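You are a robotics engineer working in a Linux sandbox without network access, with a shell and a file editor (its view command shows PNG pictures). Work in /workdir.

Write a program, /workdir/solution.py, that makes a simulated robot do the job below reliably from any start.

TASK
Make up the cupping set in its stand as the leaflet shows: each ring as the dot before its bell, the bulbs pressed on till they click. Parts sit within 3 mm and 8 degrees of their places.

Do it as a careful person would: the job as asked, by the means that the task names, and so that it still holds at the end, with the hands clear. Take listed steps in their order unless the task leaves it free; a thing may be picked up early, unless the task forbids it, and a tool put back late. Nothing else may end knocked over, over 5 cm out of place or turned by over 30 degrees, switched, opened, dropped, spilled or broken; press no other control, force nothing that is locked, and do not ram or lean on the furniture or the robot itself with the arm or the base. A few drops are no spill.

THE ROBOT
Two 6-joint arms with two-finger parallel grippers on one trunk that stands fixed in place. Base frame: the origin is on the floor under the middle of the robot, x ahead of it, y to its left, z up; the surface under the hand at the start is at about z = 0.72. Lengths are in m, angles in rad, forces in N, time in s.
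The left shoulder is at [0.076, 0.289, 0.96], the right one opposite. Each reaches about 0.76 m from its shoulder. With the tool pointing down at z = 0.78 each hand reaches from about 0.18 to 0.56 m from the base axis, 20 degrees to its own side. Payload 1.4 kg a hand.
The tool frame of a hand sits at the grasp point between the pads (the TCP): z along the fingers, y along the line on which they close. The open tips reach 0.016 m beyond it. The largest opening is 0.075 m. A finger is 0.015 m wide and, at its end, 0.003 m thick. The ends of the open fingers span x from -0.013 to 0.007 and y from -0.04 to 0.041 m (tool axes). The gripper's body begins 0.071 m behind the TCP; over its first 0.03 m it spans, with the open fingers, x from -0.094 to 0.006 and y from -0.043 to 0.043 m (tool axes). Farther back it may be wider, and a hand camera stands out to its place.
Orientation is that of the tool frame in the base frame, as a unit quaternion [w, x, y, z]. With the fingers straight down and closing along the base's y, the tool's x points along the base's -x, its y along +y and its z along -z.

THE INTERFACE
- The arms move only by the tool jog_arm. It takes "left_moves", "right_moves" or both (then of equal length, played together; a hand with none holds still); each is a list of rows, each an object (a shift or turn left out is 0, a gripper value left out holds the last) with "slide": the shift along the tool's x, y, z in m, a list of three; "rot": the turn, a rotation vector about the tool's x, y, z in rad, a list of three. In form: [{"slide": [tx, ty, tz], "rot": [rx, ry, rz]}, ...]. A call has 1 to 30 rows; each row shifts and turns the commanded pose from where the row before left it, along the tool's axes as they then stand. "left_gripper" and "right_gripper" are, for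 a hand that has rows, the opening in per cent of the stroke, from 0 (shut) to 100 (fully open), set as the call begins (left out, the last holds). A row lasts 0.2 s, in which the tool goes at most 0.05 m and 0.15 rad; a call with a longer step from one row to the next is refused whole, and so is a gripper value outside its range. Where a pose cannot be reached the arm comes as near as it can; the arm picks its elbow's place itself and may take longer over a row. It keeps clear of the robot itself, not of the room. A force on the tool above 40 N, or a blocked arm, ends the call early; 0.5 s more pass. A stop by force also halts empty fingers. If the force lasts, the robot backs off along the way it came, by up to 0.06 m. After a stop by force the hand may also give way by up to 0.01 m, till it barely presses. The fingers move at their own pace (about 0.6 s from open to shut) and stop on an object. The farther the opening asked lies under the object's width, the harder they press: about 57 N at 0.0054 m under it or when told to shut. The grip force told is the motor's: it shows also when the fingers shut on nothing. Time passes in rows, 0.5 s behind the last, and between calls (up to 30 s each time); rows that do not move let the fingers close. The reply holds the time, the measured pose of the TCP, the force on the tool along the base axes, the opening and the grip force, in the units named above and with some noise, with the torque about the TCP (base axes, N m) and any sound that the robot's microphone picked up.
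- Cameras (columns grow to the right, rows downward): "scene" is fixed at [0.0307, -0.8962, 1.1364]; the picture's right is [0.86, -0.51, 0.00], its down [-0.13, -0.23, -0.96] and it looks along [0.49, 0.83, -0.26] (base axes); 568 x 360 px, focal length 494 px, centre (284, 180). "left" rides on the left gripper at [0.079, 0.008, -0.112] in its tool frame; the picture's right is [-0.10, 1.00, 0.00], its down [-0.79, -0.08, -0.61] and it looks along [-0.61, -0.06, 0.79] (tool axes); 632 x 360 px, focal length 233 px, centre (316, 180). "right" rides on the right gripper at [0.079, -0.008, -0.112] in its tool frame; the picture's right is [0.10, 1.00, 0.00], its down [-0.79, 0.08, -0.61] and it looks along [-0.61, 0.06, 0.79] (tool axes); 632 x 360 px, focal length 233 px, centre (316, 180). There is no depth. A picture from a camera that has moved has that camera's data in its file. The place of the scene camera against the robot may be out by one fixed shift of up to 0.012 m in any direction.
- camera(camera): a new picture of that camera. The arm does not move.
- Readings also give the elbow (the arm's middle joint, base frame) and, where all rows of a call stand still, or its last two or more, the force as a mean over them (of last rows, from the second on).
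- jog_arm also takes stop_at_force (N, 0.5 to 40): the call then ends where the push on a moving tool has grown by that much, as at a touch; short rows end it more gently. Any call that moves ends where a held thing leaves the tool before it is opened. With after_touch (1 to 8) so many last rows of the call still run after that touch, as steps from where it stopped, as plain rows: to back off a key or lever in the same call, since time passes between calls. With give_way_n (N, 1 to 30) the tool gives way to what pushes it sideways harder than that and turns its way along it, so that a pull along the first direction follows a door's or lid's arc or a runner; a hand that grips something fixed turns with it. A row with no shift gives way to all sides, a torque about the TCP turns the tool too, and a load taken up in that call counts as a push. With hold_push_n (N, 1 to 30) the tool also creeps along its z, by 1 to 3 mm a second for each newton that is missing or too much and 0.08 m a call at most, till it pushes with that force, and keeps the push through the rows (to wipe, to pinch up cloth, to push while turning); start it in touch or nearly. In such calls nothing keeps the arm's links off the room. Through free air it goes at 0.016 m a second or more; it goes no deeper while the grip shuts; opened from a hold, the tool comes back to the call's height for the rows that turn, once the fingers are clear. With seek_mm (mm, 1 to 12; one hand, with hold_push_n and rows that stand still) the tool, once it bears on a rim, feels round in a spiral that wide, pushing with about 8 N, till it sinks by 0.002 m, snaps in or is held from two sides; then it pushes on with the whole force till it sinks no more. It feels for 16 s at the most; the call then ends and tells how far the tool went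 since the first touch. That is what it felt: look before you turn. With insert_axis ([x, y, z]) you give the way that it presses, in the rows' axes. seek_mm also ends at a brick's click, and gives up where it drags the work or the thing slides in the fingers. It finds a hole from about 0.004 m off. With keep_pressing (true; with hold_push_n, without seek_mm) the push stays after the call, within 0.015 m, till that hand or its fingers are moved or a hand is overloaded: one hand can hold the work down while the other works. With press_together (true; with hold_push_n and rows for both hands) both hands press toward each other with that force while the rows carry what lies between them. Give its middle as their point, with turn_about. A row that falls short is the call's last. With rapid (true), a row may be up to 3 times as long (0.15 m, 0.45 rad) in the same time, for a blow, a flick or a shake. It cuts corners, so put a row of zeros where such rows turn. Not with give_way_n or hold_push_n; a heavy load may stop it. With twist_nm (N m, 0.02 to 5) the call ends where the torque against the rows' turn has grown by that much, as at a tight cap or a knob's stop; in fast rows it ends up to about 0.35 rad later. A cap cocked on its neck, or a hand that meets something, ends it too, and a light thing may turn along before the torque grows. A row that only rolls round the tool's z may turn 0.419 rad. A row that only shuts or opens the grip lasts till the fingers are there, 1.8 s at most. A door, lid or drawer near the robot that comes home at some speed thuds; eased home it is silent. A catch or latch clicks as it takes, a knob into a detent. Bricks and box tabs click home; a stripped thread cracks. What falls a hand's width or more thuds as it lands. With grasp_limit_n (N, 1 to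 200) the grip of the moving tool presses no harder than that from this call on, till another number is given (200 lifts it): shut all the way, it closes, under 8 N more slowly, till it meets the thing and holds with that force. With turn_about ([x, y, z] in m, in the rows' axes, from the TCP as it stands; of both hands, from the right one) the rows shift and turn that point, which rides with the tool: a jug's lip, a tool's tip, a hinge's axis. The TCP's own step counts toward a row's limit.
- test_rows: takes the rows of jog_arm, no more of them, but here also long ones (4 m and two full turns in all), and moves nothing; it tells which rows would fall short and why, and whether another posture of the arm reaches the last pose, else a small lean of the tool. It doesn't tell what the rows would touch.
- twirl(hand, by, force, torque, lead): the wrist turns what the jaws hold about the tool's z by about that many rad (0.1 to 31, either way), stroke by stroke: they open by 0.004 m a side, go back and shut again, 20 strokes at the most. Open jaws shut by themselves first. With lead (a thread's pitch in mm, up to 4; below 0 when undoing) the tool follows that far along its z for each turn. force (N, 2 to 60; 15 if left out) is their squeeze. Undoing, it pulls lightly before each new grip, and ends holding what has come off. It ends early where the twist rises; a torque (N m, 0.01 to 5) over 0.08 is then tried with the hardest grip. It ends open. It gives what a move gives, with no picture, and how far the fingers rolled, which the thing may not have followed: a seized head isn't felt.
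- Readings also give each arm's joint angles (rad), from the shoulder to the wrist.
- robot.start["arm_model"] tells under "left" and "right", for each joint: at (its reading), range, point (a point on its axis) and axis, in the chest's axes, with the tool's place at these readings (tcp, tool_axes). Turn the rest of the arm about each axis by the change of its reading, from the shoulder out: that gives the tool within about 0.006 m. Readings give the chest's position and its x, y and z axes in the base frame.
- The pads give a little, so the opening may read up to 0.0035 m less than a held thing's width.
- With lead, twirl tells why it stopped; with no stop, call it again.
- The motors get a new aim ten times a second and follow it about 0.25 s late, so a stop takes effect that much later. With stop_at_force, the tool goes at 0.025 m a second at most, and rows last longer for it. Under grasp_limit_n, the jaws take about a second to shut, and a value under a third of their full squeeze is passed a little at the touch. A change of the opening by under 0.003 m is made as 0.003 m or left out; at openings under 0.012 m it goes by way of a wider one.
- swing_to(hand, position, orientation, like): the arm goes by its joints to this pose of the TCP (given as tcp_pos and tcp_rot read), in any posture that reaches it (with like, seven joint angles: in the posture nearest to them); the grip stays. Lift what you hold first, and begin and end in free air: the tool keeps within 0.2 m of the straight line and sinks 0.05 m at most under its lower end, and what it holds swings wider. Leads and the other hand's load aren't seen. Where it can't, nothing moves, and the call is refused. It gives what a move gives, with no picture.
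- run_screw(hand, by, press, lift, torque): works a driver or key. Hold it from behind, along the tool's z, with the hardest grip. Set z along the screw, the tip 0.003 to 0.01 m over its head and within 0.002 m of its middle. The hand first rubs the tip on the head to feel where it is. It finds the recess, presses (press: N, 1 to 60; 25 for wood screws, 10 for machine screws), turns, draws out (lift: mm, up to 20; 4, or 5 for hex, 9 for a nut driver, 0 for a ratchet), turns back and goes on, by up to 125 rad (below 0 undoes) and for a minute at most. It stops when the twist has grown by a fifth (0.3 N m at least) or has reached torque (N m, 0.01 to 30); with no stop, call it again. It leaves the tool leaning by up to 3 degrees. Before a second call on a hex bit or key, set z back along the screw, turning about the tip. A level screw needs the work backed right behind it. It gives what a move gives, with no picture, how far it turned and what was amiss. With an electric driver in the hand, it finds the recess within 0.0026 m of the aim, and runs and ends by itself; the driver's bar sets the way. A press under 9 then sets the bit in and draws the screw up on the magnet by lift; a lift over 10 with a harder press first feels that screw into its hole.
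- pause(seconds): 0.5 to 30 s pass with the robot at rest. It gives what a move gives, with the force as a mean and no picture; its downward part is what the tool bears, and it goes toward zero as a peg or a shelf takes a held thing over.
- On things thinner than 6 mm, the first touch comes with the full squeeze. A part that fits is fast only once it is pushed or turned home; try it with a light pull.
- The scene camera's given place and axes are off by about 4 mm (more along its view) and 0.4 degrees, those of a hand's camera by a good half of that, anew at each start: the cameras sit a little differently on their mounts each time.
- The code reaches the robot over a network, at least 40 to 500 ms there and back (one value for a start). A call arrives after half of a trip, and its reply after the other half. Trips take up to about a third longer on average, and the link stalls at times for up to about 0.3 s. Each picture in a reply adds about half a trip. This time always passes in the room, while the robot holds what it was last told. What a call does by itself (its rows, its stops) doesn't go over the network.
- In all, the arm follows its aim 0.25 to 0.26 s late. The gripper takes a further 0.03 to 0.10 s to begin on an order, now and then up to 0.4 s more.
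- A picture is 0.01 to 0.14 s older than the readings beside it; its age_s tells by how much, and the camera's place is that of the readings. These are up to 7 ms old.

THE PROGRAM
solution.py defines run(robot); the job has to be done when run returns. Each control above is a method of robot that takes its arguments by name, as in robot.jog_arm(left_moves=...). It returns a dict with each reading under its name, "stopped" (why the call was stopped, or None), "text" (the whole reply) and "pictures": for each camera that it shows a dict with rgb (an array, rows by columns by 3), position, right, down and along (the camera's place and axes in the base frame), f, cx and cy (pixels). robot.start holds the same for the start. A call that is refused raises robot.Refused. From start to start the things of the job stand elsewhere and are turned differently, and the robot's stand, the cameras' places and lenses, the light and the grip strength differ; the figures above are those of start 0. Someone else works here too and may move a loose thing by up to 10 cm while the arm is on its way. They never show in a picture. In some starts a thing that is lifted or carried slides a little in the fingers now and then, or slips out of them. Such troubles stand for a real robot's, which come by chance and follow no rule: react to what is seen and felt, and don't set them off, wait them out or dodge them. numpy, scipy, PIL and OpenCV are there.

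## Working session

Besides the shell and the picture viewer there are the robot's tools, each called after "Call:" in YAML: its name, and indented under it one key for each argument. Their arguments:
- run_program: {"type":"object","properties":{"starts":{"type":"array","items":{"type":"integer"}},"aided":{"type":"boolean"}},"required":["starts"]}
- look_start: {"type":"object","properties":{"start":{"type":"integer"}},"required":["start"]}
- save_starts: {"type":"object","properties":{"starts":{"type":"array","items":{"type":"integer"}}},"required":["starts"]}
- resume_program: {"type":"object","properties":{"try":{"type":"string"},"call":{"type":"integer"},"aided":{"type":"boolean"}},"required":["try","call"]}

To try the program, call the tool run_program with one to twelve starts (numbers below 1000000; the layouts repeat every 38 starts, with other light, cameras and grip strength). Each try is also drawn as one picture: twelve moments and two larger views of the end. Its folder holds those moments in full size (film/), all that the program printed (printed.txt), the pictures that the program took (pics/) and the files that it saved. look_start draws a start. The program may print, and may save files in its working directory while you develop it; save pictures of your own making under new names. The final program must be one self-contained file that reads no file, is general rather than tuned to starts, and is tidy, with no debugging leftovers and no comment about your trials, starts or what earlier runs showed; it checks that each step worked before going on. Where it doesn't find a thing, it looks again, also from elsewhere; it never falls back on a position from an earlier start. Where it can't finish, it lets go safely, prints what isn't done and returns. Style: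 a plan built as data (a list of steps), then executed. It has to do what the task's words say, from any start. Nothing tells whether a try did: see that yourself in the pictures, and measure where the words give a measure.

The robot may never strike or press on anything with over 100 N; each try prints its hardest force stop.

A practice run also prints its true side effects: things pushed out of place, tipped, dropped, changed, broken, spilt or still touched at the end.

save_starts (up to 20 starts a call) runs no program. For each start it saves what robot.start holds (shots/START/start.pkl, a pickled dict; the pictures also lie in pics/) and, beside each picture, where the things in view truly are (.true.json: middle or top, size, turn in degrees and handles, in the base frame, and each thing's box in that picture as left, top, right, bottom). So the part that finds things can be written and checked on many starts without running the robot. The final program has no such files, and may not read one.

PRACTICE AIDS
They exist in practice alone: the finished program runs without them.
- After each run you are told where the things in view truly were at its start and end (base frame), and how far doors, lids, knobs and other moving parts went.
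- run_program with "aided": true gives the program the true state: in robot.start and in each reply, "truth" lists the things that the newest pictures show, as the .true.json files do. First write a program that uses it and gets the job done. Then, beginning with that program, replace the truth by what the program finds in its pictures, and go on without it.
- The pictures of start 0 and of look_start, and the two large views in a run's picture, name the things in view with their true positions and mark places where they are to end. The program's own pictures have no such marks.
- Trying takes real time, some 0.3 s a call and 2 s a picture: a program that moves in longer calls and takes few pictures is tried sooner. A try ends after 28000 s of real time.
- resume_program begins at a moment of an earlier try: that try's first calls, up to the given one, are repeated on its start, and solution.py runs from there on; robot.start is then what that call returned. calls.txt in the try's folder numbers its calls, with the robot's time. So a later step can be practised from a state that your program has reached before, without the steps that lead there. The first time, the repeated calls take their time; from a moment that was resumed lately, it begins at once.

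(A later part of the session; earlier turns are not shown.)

```bash
cd /workdir && cat src/e_arm.py
```

```text
# ---------------------------------------------------------------- an arm and where it truly is

SIDES = {"left": 1, "right": -1}
MOUNTS = {"left": from_twist((.07941, .00773, -.11245, -.4967, -.54725, 1.60191)),
          "right": from_twist((.07934, -.00782, -.11152, -.53367, -.48385, 1.41544))}

# The faults of an arm: shift and turn of its base, joint offsets, shift and turn of the camera on
# the hand, sag per torque and play of each joint, and how far it falls short when stretched.
# Their usual values and their spreads:
FAULT_USUAL = np.r_[np.zeros(18), 0, .0005, .0005, .008, .024, 0, .0019, .0002, .0002, .0002, .0005, .0004, 0]
FAULT_SPREAD = np.r_[.05, .05, .008, .015, .02, .08, 1e-4, .015, .015, .045, .03, .05, [.0025] * 3, [.003] * 3,
                     1e-5, .0004, .0007, .001, .004, 1e-5, .0004, .0003, .0003, .0003, .0005, .0005, .1]
SHORTFALL = np.array([0, -.55, 1, -.5, 0, 0])
PLAY_WIDTH = .002
FLEX = np.diag(np.repeat([.003, .015], 3) ** 2)  # what a push on the hand adds to the covariance of its pose


def stretch(q):
    return np.maximum(0, -.72 - q[..., 2:3])


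def unmodelled(q):
    """The covariance of what the faults leave unexplained of the camera's pose."""
    return np.diag(np.repeat([.00045 + .005 * stretch(q)[0], .0008 + .008 * stretch(q)[0]], 3) ** 2)


CLICK = "snap"  # what the microphone tells of a bulb that goes home


class Setback(Exception):
    """Something went otherwise than planned, so the robot has to look again."""


class Arm:
    """Moves one arm, and learns from pictures of the stand how its readings differ from the truth."""

    def __init__(self, robot, side):
        self.robot, self.side = robot, side
        self.home = pose(p=(.06, .3 * SIDES[side], .96))
        self.base = None  # the chain's base in the world frame, once the stand has been found
        self.faults, self.doubt = FAULT_USUAL.copy(), np.diag(FAULT_SPREAD ** 2)
        self.sightings = []
        self.last_fix = None
        self.hand_eye = MOUNTS[side]  # the camera in the frame of the fingers
        self.play, self.lead, self.q = np.zeros(6), np.zeros(6), None
        self.white = None
        self.read(robot.start)
        self.command = forward(self.q)
        self.clicked = False

    def read(self, reply):
        s = SIDES[self.side]
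        q = np.array(reply[self.side + "_joint angles"])[[0, 1, 3, 4, 5, 6]]
        q = (q - np.array([0, 0, 1, 1, 1, 0]) * np.pi / 2) * (-s, 1, 1, 1, s, s)
        self.refine(q, pose(forward(q)[:3, :3], reply[self.side + "_tcp_pos"] - self.home[:3, 3]))
        self.width = reply[self.side + "_width"]
        self.reply = reply

    def refine(self, q, reading):
        """Takes the joint angles near `q` that give this reading of the tool's pose."""
        for _ in range(2):
            J = jacobian(q)
            q = q + np.linalg.solve(J.T @ J + 1e-5 * np.eye(6), J.T @ difference(reading, forward(q)))
        if self.q is not None:
            self.play = np.clip(self.play + (q - self.q) / PLAY_WIDTH, -1, 1)
        self.q = q

    # -- the model

    def camera_by_model(self, faults, q, play, torques):
        true_q = q + faults[6:12] + faults[18:24] * torques - faults[24:30] * play + faults[30] * stretch(q) * SHORTFALL
        return self.base @ from_twist(faults[:6]) @ forward(true_q) @ from_twist(faults[12:18]) @ MOUNTS[self.side]

    def fix(self, q):
        """What the last picture showed beyond the model; it fades with the distance from there."""
        if self.last_fix is None:
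            return np.eye(4)
        return from_twist(self.last_fix[1] * np.exp(-(norm(q - self.last_fix[0]) / .4) ** 2))

    def camera(self):
        return self.camera_by_model(self.faults, self.q, self.play, weight_torques(self.q)) @ self.fix(self.q)

    def tool(self):
        return self.camera() @ inv(self.hand_eye)

    def tool_at(self, q):
        return self.camera_by_model(self.faults, q, 0, weight_torques(q)) @ inv(self.hand_eye)

    def joints_for(self, tools):
        """The joint readings at which the fingers truly have these poses; NaN where out of reach."""
        flange = self.hand_eye @ inv(from_twist(self.faults[12:18]) @ MOUNTS[self.side])
        true_q = backward(inv(self.base @ from_twist(self.faults[:6])) @ tools @ flange)
        q = true_q - self.faults[6:12] - self.faults[18:24] * weight_torques(true_q)
        return q - self.faults[30] / (1 - self.faults[30]) * stretch(q) * SHORTFALL

    def slack(self, q):
        """How far the joints stay from their ends and the elbow from being stretched."""
        both = np.stack([q, q + self.faults[6:12]])
        room = np.minimum(both - LOW, HIGH - both).min((0, -1))
        return np.nan_to_num(np.minimum(room, (both[..., 2].min(0) + 1.1) / 2), nan=-1)

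    def misfits(self, faults, sightings):
        q, play, torques, seen = (np.array([s[k] for s in sightings]) for k in range(4))
        T = inv(seen) @ self.camera_by_model(faults, q, play, torques)
        return np.hstack([T[:, :3, 3], Rotation.from_matrix(T[:, :3, :3]).as_rotvec()])

    def slopes(self, sightings):
        now = self.misfits(self.faults, sightings)
        changed = [self.misfits(self.faults + 1e-6 * e, sightings) for e in np.eye(len(self.faults))]
        return now, np.moveaxis(np.array(changed) - now, 0, -1) / 1e-6

    def learn(self):
        for _ in range(2):
            misfit, J = self.slopes(self.sightings)
            W = np.array([s[4] for s in self.sightings])
            W = W / (1 + np.einsum("ni,nij,nj->n", misfit, W, misfit) / 30)[:, None, None] if _ else W
            H = np.einsum("nia,nij,njb->ab", J, W, J) + np.diag(FAULT_SPREAD ** -2)
            pull = np.einsum("nia,nij,nj->a", J, W, misfit) + (self.faults - FAULT_USUAL) / FAULT_SPREAD ** 2
            self.doubt = inv(H)
            self.faults = self.faults - self.doubt @ pull

    def picture(self, stand):
        reply = self.robot.camera(camera=self.side)
        picture = reply["pictures"][self.side]
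        self.clicked |= CLICK in reply["text"]
        axes = Rotation.from_matrix(np.array([picture[k] for k in ("right", "down", "along")]).T).as_matrix()
        given = pose(axes, picture["position"])
        self.refine(self.q, inv(self.home) @ given @ inv(MOUNTS[self.side]))
        view = View(picture, self.hand_eye, stand)
        for piece in hand_outline(self.width):
            view.paint(view.hidden, piece, 4)
        view.camera = given if self.base is None else self.camera()
        return view

    def find_stand(self, view):
        """Looks for the stand all over the first picture, and so places the arm in the world."""
        given, spread = view.camera, np.diag(np.repeat([.03, .06], 3) ** 2)
        guesses = stand_candidates(view, (.53, 0), np.arange(-20, 21, 5) * DEG, np.arange(-.1, .11, .05))
        seen = max((track_stand(view, guess, spread, (14, 10, 7, 4, 2, 2)) for guess in guesses), key=lambda s: s.fitting)
        if not seen.good() or seen.fitting < 150:
            return False
        offset = seen.camera @ inv(given)
        level = turn(2, np.arctan2(offset[1, 0], offset[0, 0]))
        self.base = pose(level, (seen.camera[:3, 3] - level @ given[:3, 3]) * (1, 1, 0)) @ self.home
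        self.take_sighting(view, seen, spread, None)
        return True

    def locate(self, view, hidden, touching):
        """Corrects the view's poses, and the arm's model, by the edges of the stand and the board in it.

        Where they aren't as expected, either the stand has slid or the model is worse than thought."""
        state = (self.q, self.play, weight_torques(self.q))
        guess = self.camera_by_model(self.faults, *state)
        J = self.slopes([state + (guess,)])[1][0]
        usual = J @ self.doubt @ J.T + unmodelled(self.q) + FLEX * touching
        explanations = []
        for penalty, spread, slide in ((0, usual, 1e-6), (10, usual, .008), (15, 25 * usual, 1e-6)):
            blur = 1.5 * view.f * ((np.sqrt(np.trace(spread[:3, :3])) + slide) / .25 + np.sqrt(np.trace(spread[3:, 3:])))
            seen = track_stand(view, guess, spread, [r for r in (14, 10, 7, 5) if r < blur] + [3, 2], hidden, slide=slide)
            change = to_twist(inv(guess) @ seen.camera)
            score = seen.fitting - change @ np.linalg.solve(spread, change) / 2 - penalty
            explanations.append((score * seen.good(), seen))
            if touching or score > seen.in_sight * .9 - 10:
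                break
        seen = max(explanations, key=lambda e: e[0])[1]
        self.last_fix = None
        if seen.good() and touching:
            self.last_fix = self.q, to_twist(inv(guess) @ seen.camera)
        elif seen.good():
            self.take_sighting(view, seen, usual, hidden)
        view.camera = self.camera()
        return seen

    def take_sighting(self, view, seen, spread, hidden):
        seen = track_stand(view, seen.camera, 400 * spread, (2,), hidden, seen.stand)
        weight = inv(inv(seen.information + 1e-6 * inv(spread)) + unmodelled(self.q))
        self.sightings = self.sightings[:10] + self.sightings[10:][-50:]
        self.sightings.append((self.q, self.play, weight_torques(self.q), seen.camera, weight))
        self.learn()
        self.last_fix = self.q, unmodelled(self.q) @ weight @ to_twist(inv(self.camera()) @ seen.camera)
        view.camera, view.stand = self.camera(), seen.stand

    # -- moves

    def jog(self, commands, step=.045, opening=None, rest=0, **options):
        """Leads the commanded pose through these poses. Returns whether it got there."""
        rows = []
        for goal in commands:
            v = to_twist(inv(self.command) @ goal)
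            count = int(max(norm(v[:3]) / step, norm(v[3:]) / min(.14, 4 * step))) + 1
            path = [self.command @ from_twist(v * k / count) for k in range(count + 1)]
            moves = [to_twist(inv(a) @ b) for a, b in zip(path, path[1:])]
            rows += [{"slide": m[:3].tolist(), "rot": m[3:].tolist()} for m in moves]
            self.command = goal
        rows += [{"slide": [0, 0, 0]}] * rest
        if opening is not None:
            options[self.side + "_gripper"] = float(np.clip(opening / FULL_OPENING, 0, 1) * 100)
        for first in range(0, len(rows), 30):
            self.read(self.robot.jog_arm(**{self.side + "_moves": rows[first:first + 30]}, **options))
            self.clicked |= CLICK in self.reply["text"]
            if self.reply["stopped"] or "out of reach" in self.reply["text"]:
                self.command, self.lead = forward(self.q), np.zeros(6)
                if self.reply["stopped"]:
                    raise Setback(self.reply["stopped"])
                return False
        return True

    def travel(self, path, **options):
        """Moves through these joint angles."""
        self.lead = np.zeros(6)
        return self.jog(forward(path[1:]), **options)

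    def aim_for(self, goal):
        q = self.q + self.joints_for(goal) - self.joints_for(self.tool())
        if np.isnan(q).any():
            raise Setback("a pose is out of reach")
        return q

    def led(self, q):
        T = forward(q)
        return moved(T, T[:3, 3], self.lead)

    def edge_to(self, goal, gain=.6, **options):
        """A short straight move of the fingers to a true pose. It learns by how much the arm trails."""
        q = self.aim_for(goal)
        self.jog([self.led(q)], **options)
        limit = np.repeat([.012, .04], 3)
        self.lead = np.clip(self.lead + gain * difference(forward(q), forward(self.q)), -limit, limit)

    def miss(self, goal, point=np.zeros(3)):
        """How far a point that rides with the fingers is from where this pose has it."""
        return carry(goal, point[None])[0] - carry(self.tool(), point[None])[0]

    def settle(self, goal, sideways, upright, point=np.zeros(3), tries=5):
        for _ in range(tries):
            miss = self.miss(goal, point)
            if norm(miss[:2]) < sideways and abs(miss[2]) < upright:
                break
            self.edge_to(goal)

    def leaning(self, q, push, point=np.zeros(3)):
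        """The joint command under which the soft arm stays at q and pushes with this force at a point of the hand."""
        frames = chain(q)
        at = carry(frames[-1], point[None])[..., 0, :]
        torques = np.stack([np.sum(np.cross(at - F[..., :3, 3], push) * F[..., :3, a], -1)
                            for F, a in zip(frames, JOINT_AXES)], -1)
        return q + torques * (1 / STIFFNESS + self.faults[18:24])
```

```bash
cd /workdir && cat src/f_plan.py
```

```text
# ---------------------------------------------------------------- room for the hand

DISH, DISH_Z = (-.16, .08, .345, .6), TABLE_Z + .055
SOCKET, SOCKET_Z = (.101, .123, .179, .201), BOARD_Z + .012


def box_distance(box, top, p):
    gaps = np.stack([np.maximum(box[0] - p[..., 0], p[..., 0] - box[1]),
                     np.maximum(box[2] - p[..., 1], p[..., 1] - box[3]), p[..., 2] - top], -1)
    return norm(np.maximum(gaps, 0)) + np.minimum(gaps.max(-1), 0)


class World:
    def __init__(self):
        self.stand = np.eye(4)
        self.parts = []

    def but(self, *parts):
        """A copy without these parts."""
        world = copy.copy(self)
        world.parts = [p for p in self.parts if p.pose is not None and p not in parts]
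        return world

    def where(self, place):
        return self.stand @ place.pose if place.depth else place.pose

    def floor_distance(self, points):
        return np.minimum.reduce([points[..., 2] - TABLE_Z, box_distance(BOARD, BOARD_Z, points),
                                  box_distance(SOCKET, SOCKET_Z, points),
                                  box_distance(STAND, STAND_Z, in_frame(self.stand, points))])

    def thing_distance(self, points):
        gaps = np.minimum((points - LEAFLET_FOOT) @ LEAFLET_FACE, box_distance(DISH, DISH_Z, points))
        for part in self.but().parts:
            near = np.all(abs(points - part.middle()) < .085, -1)
            gaps[near] = np.minimum(gaps[near], part.shape.distance(part.pose, points[near]))
        return gaps

    def room(self, tools, balls):
        """The least gap between the balls of a hand at these poses and anything else.

        The heights of the table, board and stand are known so well that the fingertips may come nearer to them."""
        points, radii = carry(tools, balls[0]), balls[1]
        floor = self.floor_distance(points) - radii
        floor = np.where(radii < .005, floor * 4, floor)
        return np.minimum(floor, self.thing_distance(points) - radii).min(-1)


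# ---------------------------------------------------------------- choosing how to take a part

SPINS = pose(turn(2, np.arange(0, 360, 7.5) * DEG))
TILTS = np.arange(-105, 106, 5) * DEG
DEPTHS = (.004, .007, .009, .011, .0125)  # of the grip along the fingers, beyond the TCP
FINGER_GAP = .006
LIFT = .035
HARDEST_PUSH = 32
TIP, BEYOND = 7 * DEG, .004  # how a part lands at a hole
AWKWARD = 3.5  # from this cost on, a detour is looked for


@dataclass(eq=False)
class Hold:
    """A way to hold a part: the pose of the fingers and the point between them in its frame, and their opening."""
    tool: np.ndarray
    grip: np.ndarray
    width: float
    cost: float


@dataclass(eq=False)
class Place:
    """Where a part's foot is to go: on the ground, or `depth` into or onto something on the stand, in its frame."""
    pose: np.ndarray
    depth: float = 0.0
    hole: bool = False
    clicks: bool = False


@dataclass(eq=False)
class Transfer:
    part: Part
    place: Place
    arm: Arm
    hold: Hold
    take: np.ndarray  # poses of the fingers
    leave: np.ndarray
    cost: float


def opening_for(width):
    return min(width + 2 * FINGER_GAP, FULL_OPENING)


@functools.cache
def holds_of(shape):
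    holds = []
    for height, radius, dislike in shape.grips:
        grip, width = UP * height / 1000, 2 * radius / 1000
        points, radii = hand_balls(width + .003)
        for tilt in TILTS:
            tools = tool_pose(grip, 0, tilt) @ pose(p=-np.outer(DEPTHS, UP))
            free = (shape.distance(np.eye(4), carry(tools, points)) - radii).min(1) > .0007
            holds += [Hold(tools[k], grip, width, dislike + 60 * DEPTHS[k]) for k in np.flatnonzero(free)]
    return holds


def towards_camera(tools):
    """The level direction in the plane of the fingers that points to the camera's side."""
    return np.cross(UP, unit(tools[..., :3, 1] * (1, 1, 0)))


def tipped(tools, foot, beyond):
    """The fingers' poses turned about a part's foot, so that its low edge is on the camera's side, and moved away."""
    back = towards_camera(tools)
    R = Rotation.from_rotvec(TIP * np.cross(UP, back)).as_matrix()
    return pose(R, foot - R @ foot - beyond * back) @ tools


def reach(world, arm, place, holds, wanted=None):
    """For each hold of a part in this place, the best pose of the fingers and what it costs (inf: none)."""
    P = world.where(place)
    tools = P @ SPINS @ np.array([h.tool for h in holds])[:, None]
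    costs = np.full(tools.shape[:2], np.inf)
    which = np.nonzero((tools[..., 2, 2] < -.1) & (True if wanted is None else wanted[:, None]))
    q = arm.joints_for(tools[which])
    slack = arm.slack(q)
    which, q, slack = tuple(w[slack > .02] for w in which), q[slack > .02], slack[slack > .02]
    if not len(q):
        return tools[:, 0], costs[:, 0]
    on_way = [shifted(tools[which], UP * rise) for rise in (0, .015, LIFT)]
    if place.hole:
        on_way.append(shifted(tipped(tools[which], P[:3, 3], BEYOND), UP * (place.depth + .002)))
    for poses in on_way[2:]:
        slack = np.minimum(slack, arm.slack(arm.joints_for(poses)) + .01)
    if place.clicks:
        slack = np.minimum(slack, arm.slack(arm.leaning(q, -HARDEST_PUSH * UP)) + .01)
    widths, room = np.array([h.width for h in holds])[which[0]], np.ones(len(q))
    for width, poses in itertools.product(set(widths), on_way):
        chosen = (widths == width) & (slack > .02) & (room > .002)
        room[chosen] = np.minimum(room[chosen], world.room(poses[chosen], hand_balls(opening_for(width))))
    lean = np.arccos(-tools[which][:, 2, 2])
    cost = (np.maximum(0, 1 - room / .012) ** 2 * 3 + np.maximum(0, 1 - slack / .15) ** 2 * 2
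            + lean ** 2 + .3 * q[:, 4] ** 2 + .1 * q[:, 5] ** 2 + 4 * np.maximum(0, -.6 - q[:, 2]))
    costs[which] = np.where((slack > .02) & (room > .002), cost, np.inf)
    best = np.arange(len(holds)), np.argmin(costs, 1)
    return tools[best], costs[best]


def transfers(world, arms, part, places):
    """The best way to bring the part to each of the places in one go."""
    holds, world = holds_of(part.shape), world.but(part)
    options = [[] for _ in places]
    for arm in arms:
        takes, take_costs = reach(world, arm, Place(part.pose), holds)
        for place, found in zip(places, options):
            leaves, costs = reach(world, arm, place, holds, np.isfinite(take_costs))
            costs = costs + take_costs + [h.cost for h in holds]
            k = np.argmin(costs)
            found.append(Transfer(part, place, arm, holds[k], takes[k], leaves[k], costs[k]))
    return [min(found, key=lambda t: t.cost) for found in options]


def free_places(world, shape, R, near, count):
    """Some flat and roomy places on the ground for a part turned by R."""
    spots = level_grid((-.24, .07, -.22, .221), .02).reshape(-1, 3)
    spots[:, 2] = ground(spots, world.stand)
    flat = level_around(spots, .035 if R[2, 2] < .9 else shape.radius + .008, world.stand)
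    lifted = spots + .02 * UP
    room = np.minimum(world.thing_distance(lifted), box_distance(STAND, 1, in_frame(world.stand, lifted)))
    costs = np.where(flat & (room > shape.radius + .02), norm(spots - near) - 4 * np.minimum(room, .07), np.inf)
    places = []
    while len(places) < count and np.isfinite(costs.min()):
        spot = spots[np.argmin(costs)]
        places.append(Place(resting_pose(shape, spot, R, world.stand)))
        costs[norm(spots - spot) < .08] = np.inf
    return places


def detour(world, later, arms, part, place):
    """The best way to a place by way of the ground: its first leg, and the cost of both.

    The second leg is made in the world as it is `later`."""
    stops = free_places(world.but(part), part.shape, np.eye(3), part.middle(), 7)
    if part.pose[2, 2] < .5 and not part.shape.bore:
        for yaw in np.arange(0, 360, 60) * DEG:
            stops += free_places(world.but(part), part.shape, turn(2, yaw) @ part.pose[:3, :3], part.middle(), 3)
    best = None, np.inf
    for first in sorted(transfers(world, arms, part, stops), key=lambda t: t.cost):
        if first.cost + .5 < best[1]:
            cost = first.cost + transfers(later.but(part), arms, Part(part.shape, first.place.pose), [place])[0].cost
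            best = min(best, (first, cost), key=lambda b: b[1])
    return best


def easier_move(world, arms, direct):
    """A move to make instead of an awkward one: the part by way of the ground, or a neighbour out of the way."""
    part, options = direct.part, [(direct, direct.cost - 1)]
    options.append(detour(world, world, arms, part, direct.place))
    for other in world.but(part).parts:
        if not other.placed and norm(other.middle() - part.middle()) < .13:
            then = transfers(world.but(other), arms, part, [direct.place])[0].cost
            if then < direct.cost - 2:
                stops = free_places(world.but(other), other.shape, np.eye(3), other.middle(), 7)
                options += [(t, t.cost + then) for t in transfers(world, arms, other, stops)
                            if norm(t.place.pose[:3, 3] - part.middle()) > .1]
    return min(options, key=lambda o: o[1])[0]


def raised(arm, q, height):
    """Joint angles with the fingers near where q has them, but at least at this height."""
    T = arm.tool_at(q)
    outward = unit((T[:3, 3] - arm.base[:3, 3]) * (1, 1, 0))
    leans, pulls = (a.ravel() for a in np.meshgrid(np.arange(0, 50, 5) * DEG, np.arange(0, .08, .01)))
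    turns = Rotation.from_rotvec(np.outer(leans, np.cross(outward, UP))).as_matrix()
    options = arm.joints_for(pose(turns @ T[:3, :3], T[:3, 3] + UP * max(0, height - T[2, 3]) - np.outer(pulls, outward)))
    costs = np.where(arm.slack(options) > .03, leans + 10 * pulls, np.inf)
    return options[np.argmin(costs)] if np.isfinite(costs.min()) else q


def joint_path(waypoints):
    path = [waypoints[0]]
    for a, b in zip(waypoints, waypoints[1:]):
        path.extend(np.linspace(a, b, int(abs(b - a).max() / .06) + 2)[1:])


def route(world, arm, goal, balls):
    """Joint angles that lead from where the arm is to `goal`, no higher than the things between need."""
    best = None
    for height in (0, .80, .84, .87, .90, .93, .97):
        path = joint_path([arm.q, raised(arm, arm.q, height), raised(arm, goal, height), goal])
        tools = arm.tool_at(path)
        from_ends = np.minimum(norm(tools[:, :3, 3] - tools[0, :3, 3]), norm(tools[:, :3, 3] - tools[-1, :3, 3]))
        room = world.room(tools, balls)
        spare = (room - np.minimum(.02, min(room[0], room[-1]) - .002 + .25 * from_ends)).min()
        if best is None or spare > best[0]:
            best = spare, path
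        if spare >= 0:
            break
    return best[1]


def viewpoint(world, arm, point, seen_from=(), lowest=0.0):
    """Joint angles from which the hand's camera sees the point well, and not as it did from `seen_from`."""
    outward = point - arm.base[:3, 3]
    grid = np.meshgrid(np.arange(-75, 76, 15) * DEG, np.arange(-25, 56, 8) * DEG, (.17, .2, .23, .26, .3, .34))
    sideways, tilts, distances = (a.ravel() for a in grid)
    tools = tool_pose((0, 0, 0), np.arctan2(outward[1], outward[0]) + sideways, tilts)
    sight = tools[:, :3, :3] @ unit(np.array([-.33, 0, 1]))
    tools = shifted(tools, point - distances[:, None] * sight - tools[:, :3, :3] @ arm.hand_eye[:3, 3])
    q, balls = arm.joints_for(tools), hand_balls(FULL_OPENING)
    costs = 6 * distances + (np.arccos(-sight[:, 2]) - .35) ** 2 + .15 * sideways ** 2
    for place in seen_from:
        costs += 2 * np.maximum(0, 1 - angle_between(sight, point - place) / .6)
    usable = (arm.slack(q) > .05) & (carry(tools, balls[0])[..., 2].min(1) > lowest)
    usable[usable] = world.room(tools[usable], balls) > .02
    return q[usable][np.argmin(costs[usable])] if usable.any() else None
```

```bash
cd /workdir && cat src/g_job.py
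```

```text
# ---------------------------------------------------------------- looking, taking and putting

SURVEYS = (((-.04, .03), (-.21, .09), (-.16, .27), (.02, .24), (.11, .17), (.11, .04)),  # for the left hand
           ((-.28, .04), (-.28, .22), (-.12, .13), (-.04, .32), (.08, .30), (.06, .09)))
ABOVE_ALL = .87
# Shifts towards the camera's side and across its view, by which a place is felt for.
TRIES = np.array([(0, 0), (0, 0), (0, 1), (0, -1), (-1, 0), (1, 0), (0, 0), (-2, 0), (2, 0)]) * .0015
# How far a part may have slid down between the fingers, and turned.
SLIPS = [(slide, angle * DEG) for slide in (0, .005, .011) for angle in (0, -9, 9, -20, 20)]
PRESSING_SQUEEZE = 45
SEATED = .0035


def note(*words):
    pass


def nearest_spin(P, hold, tool):
    """The pose of the fingers on a part at P, in this hold, that is turned least from `tool`."""
    tools = P @ pose(turn(2, np.arange(0, 360, .25) * DEG)) @ hold
    return tools[np.argmax(np.einsum("nij,ij->n", tools[:, :3, :3], tool[:3, :3]))]


class Worker:
    def __init__(self, robot):
        self.world = World()
        self.arms = [Arm(robot, side) for side in SIDES]
        self.arm = self.arms[0]  # the one at work; the other is parked
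        self.held = self.hold = self.in_hand = None
        self.wary = True  # whether any part that isn't in its place is a reason to look at all of them again
        for arm in self.arms:
            arm.travel(joint_path([arm.q, self.rest(arm)]))

    # -- getting about

    @staticmethod
    def rest(arm):
        return backward(tool_pose((.22, .11 * SIDES[arm.side], .01), 0, .15))

    def go(self, q, **options):
        arm = self.arm
        points, radii = hand_balls(max(arm.width, options.get("opening", 0)))
        if self.held:
            own, own_radii = self.held.shape.balls()
            points, radii = np.vstack([points, carry(self.in_hand, own)]), np.r_[radii, own_radii]
        path = joint_path([arm.q, q]) if arm.base is None else route(self.world.but(self.held), arm, q, (points, radii))
        arm.travel(path, rest=1, **options)

    def use(self, arm):
        if arm is not self.arm:
            self.go(self.rest(self.arm))
            self.arm = arm

    def lift(self, height):
        self.arm.lead = np.zeros(6)
        q = raised(self.arm, self.arm.q, self.arm.tool()[2, 3] + height)
        self.arm.jog([forward(q)], step=.012, rest=1)

    # -- looking

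    def look(self, touching=False):
        arm, world = self.arm, self.world
        view = arm.picture(world.stand)
        if arm.base is None and not arm.find_stand(view):
            return None
        if self.held:
            self.held.pose = arm.tool() @ self.in_hand
        hidden = view.hidden.copy()
        for part in world.but().parts:
            for skin in part.shape.skins:
                view.paint(hidden, carry(part.pose, skin), 4)
        seen = arm.locate(view, hidden, touching)
        for part in world.parts:
            if part.placed:
                part.pose = view.stand @ inv(world.stand) @ part.pose
        world.stand = view.stand
        white = board_colour(view)
        if white is not None:
            arm.white = white if arm.white is None else .8 * arm.white + .2 * white
        sort_colours(view, arm.white if arm.white is not None else (240, 222, 190))
        note("look", view, seen, touching)
        return view

    def look_at(self, point, views=(), lowest=0.0, opening=0.0):
        """A picture of a point, unlike the given ones; none if the arm at work can't get a view of it."""
        q = viewpoint(self.world, self.arm, point, [view.camera[:3, 3] for view in views], lowest)
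        if q is None:
            return []
        self.go(q, opening=opening)
        return [self.look()]

    def get_bearings(self):
        """Finds the stand with the arm at work, from one of several places."""
        s = SIDES[self.arm.side]
        for x, y, heading, tilt in ((.32, -.2, -.2, .4), (.3, -.22, -.5, .45), (.36, -.15, -.1, .5), (.3, -.1, -.3, .3)):
            self.go(backward(tool_pose((x, y * s, .01), heading * s, tilt)), opening=0)
            view = self.look()
            if view:
                return view
        raise Setback("the stand can't be seen")

    def survey(self, points):
        """Pictures of these points and of their mirror images, each by the hand on its side."""
        views = []
        for arm in sorted(self.arms, key=lambda a: a is not self.arm):
            self.use(arm)
            fingers, first = [], arm.base is None
            if first:
                views.append(self.get_bearings())
            for k, (x, y) in enumerate(points):
                point = np.array([x, y * SIDES[arm.side], BOARD_Z])
                new = self.look_at(point, views[-1:], ABOVE_ALL, FULL_OPENING if first and k < 3 else 0)
                views += new
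                fingers += [(view, arm.width) for view in new if arm.width > .07]
            if first and fingers:
                arm.hand_eye = fit_fingers(fingers, MOUNTS[arm.side])
        return views

    def take_stock(self):
        """Finds all loose parts anew. Returns the pictures."""
        placed = [part for part in self.world.parts if part.placed]
        loose_parts = [part for part in self.world.parts if not part.placed]
        earlier = [Part(part.shape, part.pose) for part in loose_parts if part.pose is not None]
        views = []
        for points in SURVEYS:
            views += self.survey(points)
            for part in loose_parts:
                part.pose = None
            find_parts(loose_parts, placed, views, earlier)
            note("stock", loose_parts)
            if all(part.pose is not None for part in loose_parts):
                break
        return views

    def check_loose_parts(self, view):
        """Makes sure that the loose parts which the view should show plainly are still there."""
        shifts = level_grid((-.004, .005, -.004, .005), .002).reshape(-1, 3)
        for part in self.world.but().parts:
            if self.wary and not part.placed and norm(part.middle() - view.camera[:3, 3]) < .33:
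                values, shares = contrasts(part.shape, view, part.pose, shifts, masked(view, part, self.world.parts)[1])
                if shares.min() > .6 and (values / shares).max() < CLEAR:
                    self.wary = False
                    raise Setback(f"the {part.shape.name} has been moved")

    def refit(self, part, views, search=False):
        """Follows a loose part in new pictures, of which the last counts most. With `search`, it may have rolled."""
        for view in views[:-1]:
            view.blur = .002
        sights = [masked(view, part, self.world.parts) for view in views]
        P, score = fit_resting(part.shape, part.pose, sights, (.006, .005, .004, .003, .002, .0015))
        for start in likeliest_poses(part.shape, part.middle(), views) if search else ():
            other, other_score = fit_resting(part.shape, start, sights)
            if other_score > score + .05:
                P, score = other, other_score
        clear, share = clarity(part.shape, P, sights[-1:])
        note("refit", part, P, score * 100, 100, (clear, share))
        if share > .3 and min(score, 2 * clear) < CLEAR:
            raise Setback(f"the {part.shape.name} isn't where it was")
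        part.pose = P

    def look_in_hand(self, slips=SLIPS, touching=False):
        """Sees how the part sits between the fingers, in which it may have slid down or turned."""
        arm, part = self.arm, self.held
        view = self.look(touching)
        tool = arm.tool()
        part.pose = tool @ self.in_hand
        sights = [masked(view, part, self.world.parts)]
        pivot, axis = carry(part.pose, self.hold.grip[None])[0], tool[:3, 1]
        down = axis * axis[2] - UP
        ways = np.array([.002 * np.r_[down, 0, 0, 0], .05 * np.r_[np.cross(axis, part.middle() - pivot), axis]])
        spread = np.diag(np.repeat([.0005, .015], 3) ** 2) + ways.T @ ways * (len(slips) > 1)
        spread[:3, :3] -= np.outer(axis, axis) * .00045 ** 2
        fits = []
        for slide, angle in slips:
            start = moved(part.pose, pivot, np.r_[down * slide, axis * angle])
            P, _, fitting, in_sight = fit_part(part.shape, start, sights, inv(spread), (.004, .003, .002, .0015))
            fits.append((match(part.shape, P, sights, fitting, in_sight) - .05 * bool(slide or angle), P))
        score, part.pose = max(fits, key=lambda fit: fit[0])
        self.in_hand = inv(tool) @ part.pose
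        note("held", part, part.pose, score * 100, fits[0][0] * 100, clarity(part.shape, part.pose, sights))
        if self.hold.width - arm.width > part.shape.give + .004:
            raise Setback(f"the {part.shape.name} has left the fingers")

    def check_placed(self, part, place, views):
        """Whether the views show the part in its place. If it is nearby instead, it is given that pose."""
        P = part.pose = self.world.where(place)
        sights = [masked(view, part, self.world.parts) for view in views]
        starts = [P, shifted(P, UP * place.depth / 2), shifted(P, UP * place.depth)]
        starts += [moved(starts[1], P[:3, 3], np.r_[0, 0, 0, 12 * DEG * axis]) for axis in circle(4)]
        fits = []
        for k, start in enumerate(starts):
            found, _, fitting, in_sight = fit_part(part.shape, start, sights, loose(.003, .08), (.004, .003, .002, .0015))
            fits.append((match(part.shape, found, sights, fitting, in_sight) - .06 * (k > 0), found))
        score, found = max(fits, key=lambda fit: fit[0])
        note("placed", part, found, score * 100, fits[0][0] * 100, clarity(part.shape, found, sights))
        return True

    # -- taking

    def take(self, transfer):
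        """Takes the part. Returns False, with nothing taken, if it lies otherwise than was planned for."""
        part, hold, tool = transfer.part, transfer.hold, transfer.take
        self.use(transfer.arm)
        arm, planned, opening = self.arm, Part(part.shape, part.pose), opening_for(hold.width)
        views = self.look_at(part.middle(), opening=FULL_OPENING)
        if views:
            self.check_loose_parts(views[0])
            self.refit(part, views, search=True)
        if norm(part.middle() - planned.middle()) > .006 or angle_between(part.pose[:3, 2], planned.pose[:3, 2]) > .25:
            return False
        tool = nearest_spin(part.pose, hold.tool, tool)
        self.go(raised(arm, arm.joints_for(transfer.take), tool[2, 3] + .06), opening=min(opening + .01, FULL_OPENING))
        for heights in ((LIFT,), (.02, .004)):
            for height in heights:
                arm.edge_to(shifted(tool, UP * height), step=.012, opening=opening)
            views.append(self.look())
            self.refit(part, views)
            tool = nearest_spin(part.pose, hold.tool, tool)
        arm.settle(tool, .0012, .0015)
        arm.jog([], opening=0, rest=5, grasp_limit_n=part.shape.squeeze)
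        P = inv(arm.tool()) @ part.pose
        note("shut", arm.width, hold.width, arm.reply[arm.side + "_grip_force"], P)
        if not -.002 < hold.width - arm.width < part.shape.give:
            raise Setback(f"the fingers missed the {part.shape.name}")
        self.held, self.hold, self.in_hand = part, hold, shifted(P, carry(P, hold.grip[None])[0] * (0, -1, 0))
        self.look_in_hand(SLIPS[:1])
        self.lift(LIFT)
        self.look_in_hand()
        return True

    # -- putting

    def height_over(self, goal):
        return -self.arm.miss(goal(0), self.in_hand[:3, 3])[2]

    def push(self, tool, force, step=.002):
        """Leads the fingers towards a pose, and has the held part's foot push with this force."""
        arm = self.arm
        arm.jog([arm.led(arm.leaning(arm.aim_for(tool), force, self.in_hand[:3, 3]))], step=step, rest=1)
        self.look(touching=True)

    def hover(self, tool):
        """Brings the held part to where `tool(0)` has it, as exactly as may be."""
        self.arm.edge_to(tool(.006), step=.005)
        self.look_in_hand()
        self.arm.edge_to(tool(.002), step=.005)
        self.arm.settle(tool(0), .0008, .003, self.in_hand[:3, 3], 3)

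    def lower(self, goal, height):
        """Lowers the held part from over this height till it bears on something."""
        self.hover(lambda rise: goal(height + .004 + rise))
        left = aim = self.height_over(goal)
        while aim > -.003 and left - aim < .006:
            aim = max(min(left - .009, aim - .003), -.003)
            self.arm.edge_to(goal(aim), 0, step=.002, rest=1)
            left = self.height_over(goal)
        self.look(touching=True)

    def slide_in(self, goal, depth):
        """Lands the tipped part just beyond its hole, draws it back till its low edge catches, and rights it."""
        def leaning(height, beyond):
            return tipped(goal(height), carry(goal(height), self.in_hand[None, :3, 3])[0], beyond)

        radius = self.held.shape.profile[0, 1]
        self.hover(lambda rise: leaning(depth + radius * TIP + .003 + rise, BEYOND))
        back = towards_camera(self.arm.tool()) * (2.4 if radius > .01 else 1.7)
        self.arm.edge_to(leaning(depth - .001, BEYOND), 0, step=.002)
        self.push(leaning(depth - .001, BEYOND), -.8 * UP)
        note("  landed", self.arm.miss(goal(depth), self.in_hand[:3, 3]) * 1000)
        self.push(leaning(depth - .002, 0), back - 1.2 * UP)
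        note("  drawn", self.arm.miss(goal(depth), self.in_hand[:3, 3]) * 1000)
        self.push(goal(self.height_over(goal) - .001), back / 2 - 2 * UP, .003)
        for _ in range(4):
            before = self.height_over(goal)
            self.push(goal(before), -5 * UP, .004)
            note("  pushed", self.arm.miss(goal(0), self.in_hand[:3, 3]) * 1000)
            if not .002 < self.height_over(goal) < min(before - .001, depth - .003):
                break

    def press(self, goal):
        """Presses the held part down, ever harder, till it clicks."""
        arm, foot = self.arm, self.in_hand[:3, 3]
        arm.jog([], opening=0, rest=4, grasp_limit_n=PRESSING_SQUEEZE)
        q = arm.aim_for(goal(self.height_over(goal)))
        try:
            for force in range(8, HARDEST_PUSH + 1, 3):
                if not arm.clicked:
                    arm.jog([arm.led(arm.leaning(q, -force * UP, foot))], step=.005, rest=1)
                    note("  press", force, arm.miss(goal(0), foot) * 1000, np.array(arm.reply[arm.side + "_contact_force"]), arm.width)
            arm.jog([arm.led(q)], step=.008, rest=1)
        except Setback:
            if not arm.clicked:
                raise

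    def put(self, place, leave):
        arm, part = self.arm, self.held
        shift = np.zeros(3)

        def goal(height):
            return shifted(nearest_spin(self.world.where(place), inv(self.in_hand), leave), UP * height + shift)

        self.go(raised(arm, arm.joints_for(leave), leave[2, 3] + place.depth + .03), step=.035)
        self.look_in_hand()
        arm.edge_to(goal(place.depth + .016), step=.008)
        arm.clicked, stuck = False, place.depth
        for back, across in TRIES:
            shift = back * towards_camera(arm.tool()) + across * np.cross(UP, towards_camera(arm.tool()))
            if place.hole:
                self.slide_in(goal, place.depth)
            else:
                self.lower(goal, stuck)
            stuck = self.height_over(goal)
            note("  bears", arm.miss(goal(0), self.in_hand[:3, 3]) * 1000)
            if place.clicks and stuck < .005:
                self.press(goal)
            arm.edge_to(goal(self.height_over(goal)), 0, step=.006)
            if arm.clicked if place.clicks else stuck < SEATED or not place.depth:
                break
            stuck = place.depth if place.hole else min(stuck, place.depth)
            arm.edge_to(goal(stuck + .012), 0, step=.005)
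        else:
            raise Setback(f"the {part.shape.name} doesn't go in")
        arm.jog([], opening=opening_for(self.hold.width), rest=3)
        self.held, part.placed, part.pose = None, place.depth > 0, self.world.where(place)
        self.lift(LIFT)
        if not self.check_placed(part, place, [self.look()]):
            part.placed = False
        self.lift(.025)
        self.wary = True

    def carry_out(self, transfer):
        note("=====", transfer)
        if self.take(transfer):
            self.put(transfer.place, transfer.leave)

    def let_go(self):
        """Frees the hand after a setback: what it still holds is set down on the ground."""
        arm, part = self.arm, self.held
        if part and self.hold.width - arm.width < part.shape.give + .004:
            self.lift(.04)
            self.look_in_hand()
            hold = Hold(inv(self.in_hand), self.hold.grip, self.hold.width, 0)
            options = []
            for place in free_places(self.world.but(part), part.shape, np.eye(3), part.middle(), 8):
                (leave,), (cost,) = reach(self.world.but(part), arm, place, [hold])
                options.append((cost, place, leave))
            self.put(*min(options, key=lambda option: option[0])[1:])
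        else:
            self.held = None
            arm.jog([], opening=min(arm.width + .012, FULL_OPENING), rest=3)
            self.lift(.06)
```

```bash
cd /workdir && cat src/h_steps.py; cat dev.py solution.py build.py h5.py
```

```text
# ---------------------------------------------------------------- the plan

RING_HEIGHT, BULB_HEIGHT = .040, .0505  # over the bell's foot


@dataclass(eq=False)
class Step:
    """Put a part of this shape in this place. The steps of one stage may be taken in any order."""
    stage: int
    name: str
    shape: Shape
    place: Place
    part: Part = None  # once it is done


def ring_order(views):
    """For each seat, the ring that has the colour of its dot."""
    scores = np.zeros((4, 4))
    for view, (i, y), (k, ring) in itertools.product(views, enumerate(SEAT_Y), enumerate(RINGS)):
        pixels = view.project(carry(view.stand, (DOT_X, y, STAND_Z) + .002 * circle(6)))
        scores[i, k] += np.mean(view.sample(evidence(view, ring.look), pixels) * view.open_at(pixels))
    return [RINGS[k] for k in linear_sum_assignment(-scores)[1]]


def make_plan(rings):
    def in_hole(x, y, depth):
        return Place(pose(p=(x, y, STAND_Z - depth)), depth, hole=True)

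    def on_bell(bell, y, height, clicks=False):
        return Place(pose(p=(SEAT_X, y, STAND_Z - SEAT_DEPTH + height)), bell.height - height, clicks=clicks)

    plan = [Step(1, "the oil bottle in its hole", BOTTLE, in_hole(*BOTTLE_HOLE[:2], .016)),
            Step(2, "the mushroom in its hole", MUSHROOM, in_hole(*MUSHROOM_HOLE[:2], .015))]
    for bell, ring, y in zip(BELLS, rings, SEAT_Y):
        plan += [Step(3, f"the {bell.name} in its seat", bell, in_hole(SEAT_X, y, SEAT_DEPTH)),
                 Step(4, f"the {ring.name} on the {bell.name}", ring, on_bell(bell, y, RING_HEIGHT)),
                 Step(5, f"a bulb on the {bell.name}", BULB, on_bell(bell, y, BULB_HEIGHT, clicks=True))]
    return sorted(plan, key=lambda step: step.stage)


def early_move(world, arms, plan):
    """A move to make first, if the bottle or the mushroom in their holes would bar the way to a later part."""
    later = world.but()
    for step in plan:
        part = next((p for p in later.parts if p.shape is step.shape and not p.placed), None)
        if step.part or not part:
            continue
        if step.stage > 1 and part.middle()[0] > STAND[0]:
            then = transfers(later, arms, part, [step.place])[0].cost
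            if then > AWKWARD:
                first, cost = detour(world, later, arms, part, step.place)
                if cost < then - .5:
                    return first
        if step.stage < 3:
            later.parts = later.but(part).parts + [Part(part.shape, world.where(step.place), True)]
    return None


def next_move(world, arms, steps):
    """The easiest of these steps, and the move that does it or makes it easier."""
    parts = [p for p in world.but().parts if not p.placed and any(p.shape is step.shape for step in steps)]
    options, costs = {}, np.full((len(parts), len(steps)), 1000.0)
    for i, part in enumerate(parts):
        fitting = [k for k, step in enumerate(steps) if step.shape is part.shape]
        for k, transfer in zip(fitting, transfers(world, arms, part, [steps[k].place for k in fitting])):
            options[i, k], costs[i, k] = transfer, min(transfer.cost, 20)
    pairs = [pair for pair in zip(*linear_sum_assignment(costs)) if pair in options]
    if not pairs:
        raise Setback(f"the {steps[0].shape.name} can't be found")
    i, k = min(pairs, key=lambda pair: costs[pair])
    transfer = options[i, k] if costs[i, k] < AWKWARD else easier_move(world, arms, options[i, k])
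    if not np.isfinite(transfer.cost):
        raise Setback(f"the {transfer.part.shape.name} can't be reached")
    return steps[k], transfer


def execute(worker, plan):
    world, arms, setbacks, upset = worker.world, worker.arms, 0, False
    while setbacks < MOST_SETBACKS and not all(step.part for step in plan):
        stage = min(step.stage for step in plan if not step.part)
        try:
            if upset:
                worker.let_go()
                worker.take_stock()
                upset = False
            step, transfer = None, early_move(world, arms, plan) if stage < 3 else None
            if transfer is None:
                step, transfer = next_move(world, arms, [s for s in plan if s.stage == stage and not s.part])
            worker.carry_out(transfer)
            if transfer.part.placed:
                step.part = transfer.part
        except (Setback, worker.arm.robot.Refused) as setback:
            note("SETBACK", str(setback))
            setbacks, upset = setbacks + 1, True


MOST_SETBACKS = 5


def run(robot):
    worker = Worker(robot)
    worker.world.parts = [Part(shape) for shape in [BOTTLE, MUSHROOM] + BELLS + RINGS + [BULB] * 4]
    plan = make_plan(ring_order(worker.take_stock()))
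    execute(worker, plan)
    worker.go(worker.rest(worker.arm))
    for step in plan:
        if not step.part:
            print("not done:", step.name)
import pickle,time,numpy as np,cv2,traceback
np.set_printoptions(precision=1,suppress=True,linewidth=170)
class Logged:
    """records every call"""
    def __init__(s,r): s._r=r;s.start=r.start;s.Refused=r.Refused;s.n=0;s.t=0;s.truth=[];s.calls=[];s.views=[];s.f=open('out.txt','w');s.S=None;s.notes=[];s.stand=None;s.known={}
    def __getattr__(s,n):
        f=getattr(s._r,n)
        def g(**k):
            r=f(**k);s.n+=1;s.t=r.get('time',s.t)
            if n=='camera':
                s.truth=r.get('truth') or []
                for t in s.truth:
                    if t['name']=='cupping stand' and 'centre' in t:
                        if s.S is None: s.S=np.array(t['centre'])*[1,1,0]
                        now=(tuple(t['centre']),t.get('yaw'))
                        if s.stand and now!=s.stand: s.say('  STAND truly',(t['centre']-s.S)[:2]*1000,t.get('yaw'))
                        s.stand=now
            else:
                extra=[l for l in r['text'].split('\n') if not l.startswith(('time','left_','right_','chest','left joints','right joints','truth','stops so far')) and l.strip()]
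                if extra or r['stopped']: s.say('  call',r['stopped'] or ' | '.join(extra)[:200])
            s.calls.append((n,{a:b for a,b in k.items()},{a:b for a,b in r.items() if a not in('pictures','text')}));return r
        return g
    def say(s,*a): print('%d %.0fs'%(s.n,s.t),*a,file=s.f,flush=True)
    def save(s): pickle.dump((s.calls,s.views,s.notes,s.S),open('log.pkl','wb'))
def key_of(shape): return {'oil':'oil','mus':'jade','bul':'bulb'}.get(shape.name[:3]) or ('ring' if shape.bore else shape.name.split()[0]+' cupping')
def hook(M,R):
    init=M.Worker.__init__
    def init2(W,r): R.W=W;init(W,r)
    M.Worker.__init__=init2
    def against(part,P,truth=None):
        mid=P[:3,3]+P[:3,2]*part.shape.height/2
        T=[t for t in truth or R.truth if key_of(part.shape) in t['name'] and 'centre' in t]
        s='at %s t%.0f'%((mid-(0,0,.72))*1000,M.angle_between(P[:3,2],M.UP)/M.DEG)
        if T and R.S is not None:
            t=min(T,key=lambda t:M.norm(t['centre']-R.S-mid));s+=' err %s true t%d'%((mid+R.S-t['centre'])*1000,t['tilt'])
        return s
    def note(kind,*a):
        W=R.W;arm=W.arm
        if kind=='look':
            v,seen,touching=a
            if R.views and M.norm(R.views[-1]['stand'][:2,3]-v.stand[:2,3])>.0001: R.say('  stand now',v.stand[:2,3]*1000,'%.1f'%(v.stand[1,0]*57.3))
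            R.views.append(dict(n=R.n,h=arm.side,w=arm.width,q=arm.q.copy(),hand_eye=arm.hand_eye,C=v.camera,stand=v.stand,fitted=seen.good(),counts=(seen.fitting,seen.in_sight),touching=touching,white=arm.white,truth=R.truth,f=v.f,in_hand=W.in_hand if W.held else None,grip=W.hold.grip if W.held else None,held=W.held.shape.name if W.held else None,parts=[(p.shape.name,p.pose,p.placed) for p in W.world.parts]))
            if not seen.good(): R.say('  stand not fitted',seen.fitting,seen.in_sight)
        elif kind=='stock':
            truth=[t for v in R.views[-14:] for t in v['truth']]
            for p in a[0]:
                if p.pose is None: R.say('  LOST',p.shape.name)
                else: R.say('  stock',p.shape.name,against(p,p.pose,truth),'%.2f'%p.score)
        elif kind=='=====':
            t=a[0];l=lambda X:'%.0f/%.0f'%(np.arccos(-X[2,2])/M.DEG,t.arm.joints_for(X)[2]/M.DEG)
            R.say(kind,t.part.shape.name,t.arm.side,'grip %.0f'%(t.hold.grip[2]*1000),l(t.take),l(t.leave),'to',t.place.pose[:2,3]*1000,'cost %.1f cpu %.0f'%(t.cost,time.process_time()))
        elif a and isinstance(a[0],M.Part):
            R.notes.append((R.n,kind,a[0].shape.name,a[1],a[2:]))
            x=''
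            if kind=='held': x='hand %s %s'%((W.in_hand[:3,3]+W.in_hand[:3,2]*a[0].shape.height/2)*1000,W.in_hand[:3,2]*57.3)
            R.say(kind,a[0].shape.name,against(a[0],a[1]),'%d/%d'%a[2:4],'%.2f %.1f'%a[4],x)
        else: R.say(kind,*[('%s %s'%(x[:3,3]*1000,x[:3,2]*57.3) if isinstance(x,np.ndarray) and x.shape==(4,4) else round(x,4) if isinstance(x,float) else x) for x in a])
    M.note=note
def run_logged(M,robot,run=None):
    R=Logged(robot);hook(M,R)
    try: (run or M.run)(R)
    except Exception: R.say(traceback.format_exc());print('CRASH')
    finally: R.say('END cpu %.0f'%time.process_time());R.save()
import sys; sys.path.insert(0,'/workdir')
import main,dev
def run(robot): dev.run_logged(main,robot)
import glob,sys
open('/workdir/main.py','w').write(''.join(open(f).read() for f in sorted(glob.glob('/workdir/src/*.py'))).rstrip('\n')+'\n')
from h4 import *
def grain(view,g0):
    logs=np.log(view.rgb+15);gx,gy=(cv2.Sobel(logs,cv2.CV_32F,*d,ksize=3)/8 for d in((1,0),(0,1)))
    return np.stack([(gx*gx-gy*gy).sum(2),2*(gx*gy).sum(2)],-1)/((gx*gx+gy*gy).sum(2)+g0**2)[...,None]
def marks(sh,v,P,G,count=400):
    rows,cols=np.nonzero((v.hidden==0)&(norm(G)>.3));px=np.c_[cols,rows]+.5
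    box=v.project(carry(P,sh.skin));k=np.all((px>box.min(0)-2)&(px<box.max(0)+2),1);px,d=px[k],G[rows[k],cols[k]]
    rays=unit(np.c_[(px-v.centre)/v.f,np.ones(len(px))])@v.camera[:3,:3].T;eye=v.camera[:3,3];mid=P[:3,3]+P[:3,2]*sh.height/2
    pts=eye+rays[:,None]*(norm(mid-eye)+np.arange(-.05,.05,.001))[:,None];gap=np.maximum(sh.distance(P,pts),0)
    i=np.argmin(gap,1);on=gap.min(1)<.0012;pts=pts[np.arange(len(i)),i][on];d=d[on]
    s=max(1,len(d)//count);return in_frame(P,pts)[::s],d[::s]
if __name__=='__main__':
    out=collections.defaultdict(list);g0=float(sys.argv[1])
    slides=np.arange(-10,10.1,.5)/1000;turns=np.arange(-20,21,2)
    for R,n,ref,k in carries(sys.argv[2:]):
        v=R.view(n);w=v.d;sh=SH[w['held']];T=w['C']@inv(w['hand_eye']);P=T@ref;G=grain(v,g0)
        if k==0: pts,d=marks(sh,v,P,G);continue
        axis=T[:3,1];down=axis*axis[2]-UP;pivot=carry(P,w.get('grip',UP*sh.grips[-1][0]/1000)[None])[0]
        M=[]
        for a in turns:
            px=v.project(carry(moved(P,pivot,np.r_[0,0,0,axis*a*DEG]),pts)+slides[:,None,None]*down)
            M.append(np.sum(v.sample(G,px)*d,(1,2))/np.sum(d*d))
        M=np.array(M);i,j=np.unravel_index(np.argmax(M),M.shape);near=(abs(turns)<=4)[:,None]&(abs(slides)<=.0016)
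        out[sh.name.split()[-1]].append((R.d[-2:],n,k,slides[j]*1000,turns[i],M[near].max(),M[~near].max(),M[10,20],len(d)))
    for name,L in out.items():
        a=np.array([x[3:] for x in L]);p=lambda c:np.percentile(c,[0,10,50,90,100]).round(2)
        np.set_printoptions(precision=2);print(name,len(L),'slide',p(a[:,0]),'turn',p(a[:,1]),'near',p(a[:,2]),'near-far',p(a[:,2]-a[:,3]),'n',p(a[:,5]))
        print('   ',' '.join('%s:%d/%d(%.1f,%d,%.2f/%.2f)'%(x[:5]+(x[6],x[5])) for x in L if x[6]-x[5]>.0)[:700])
```

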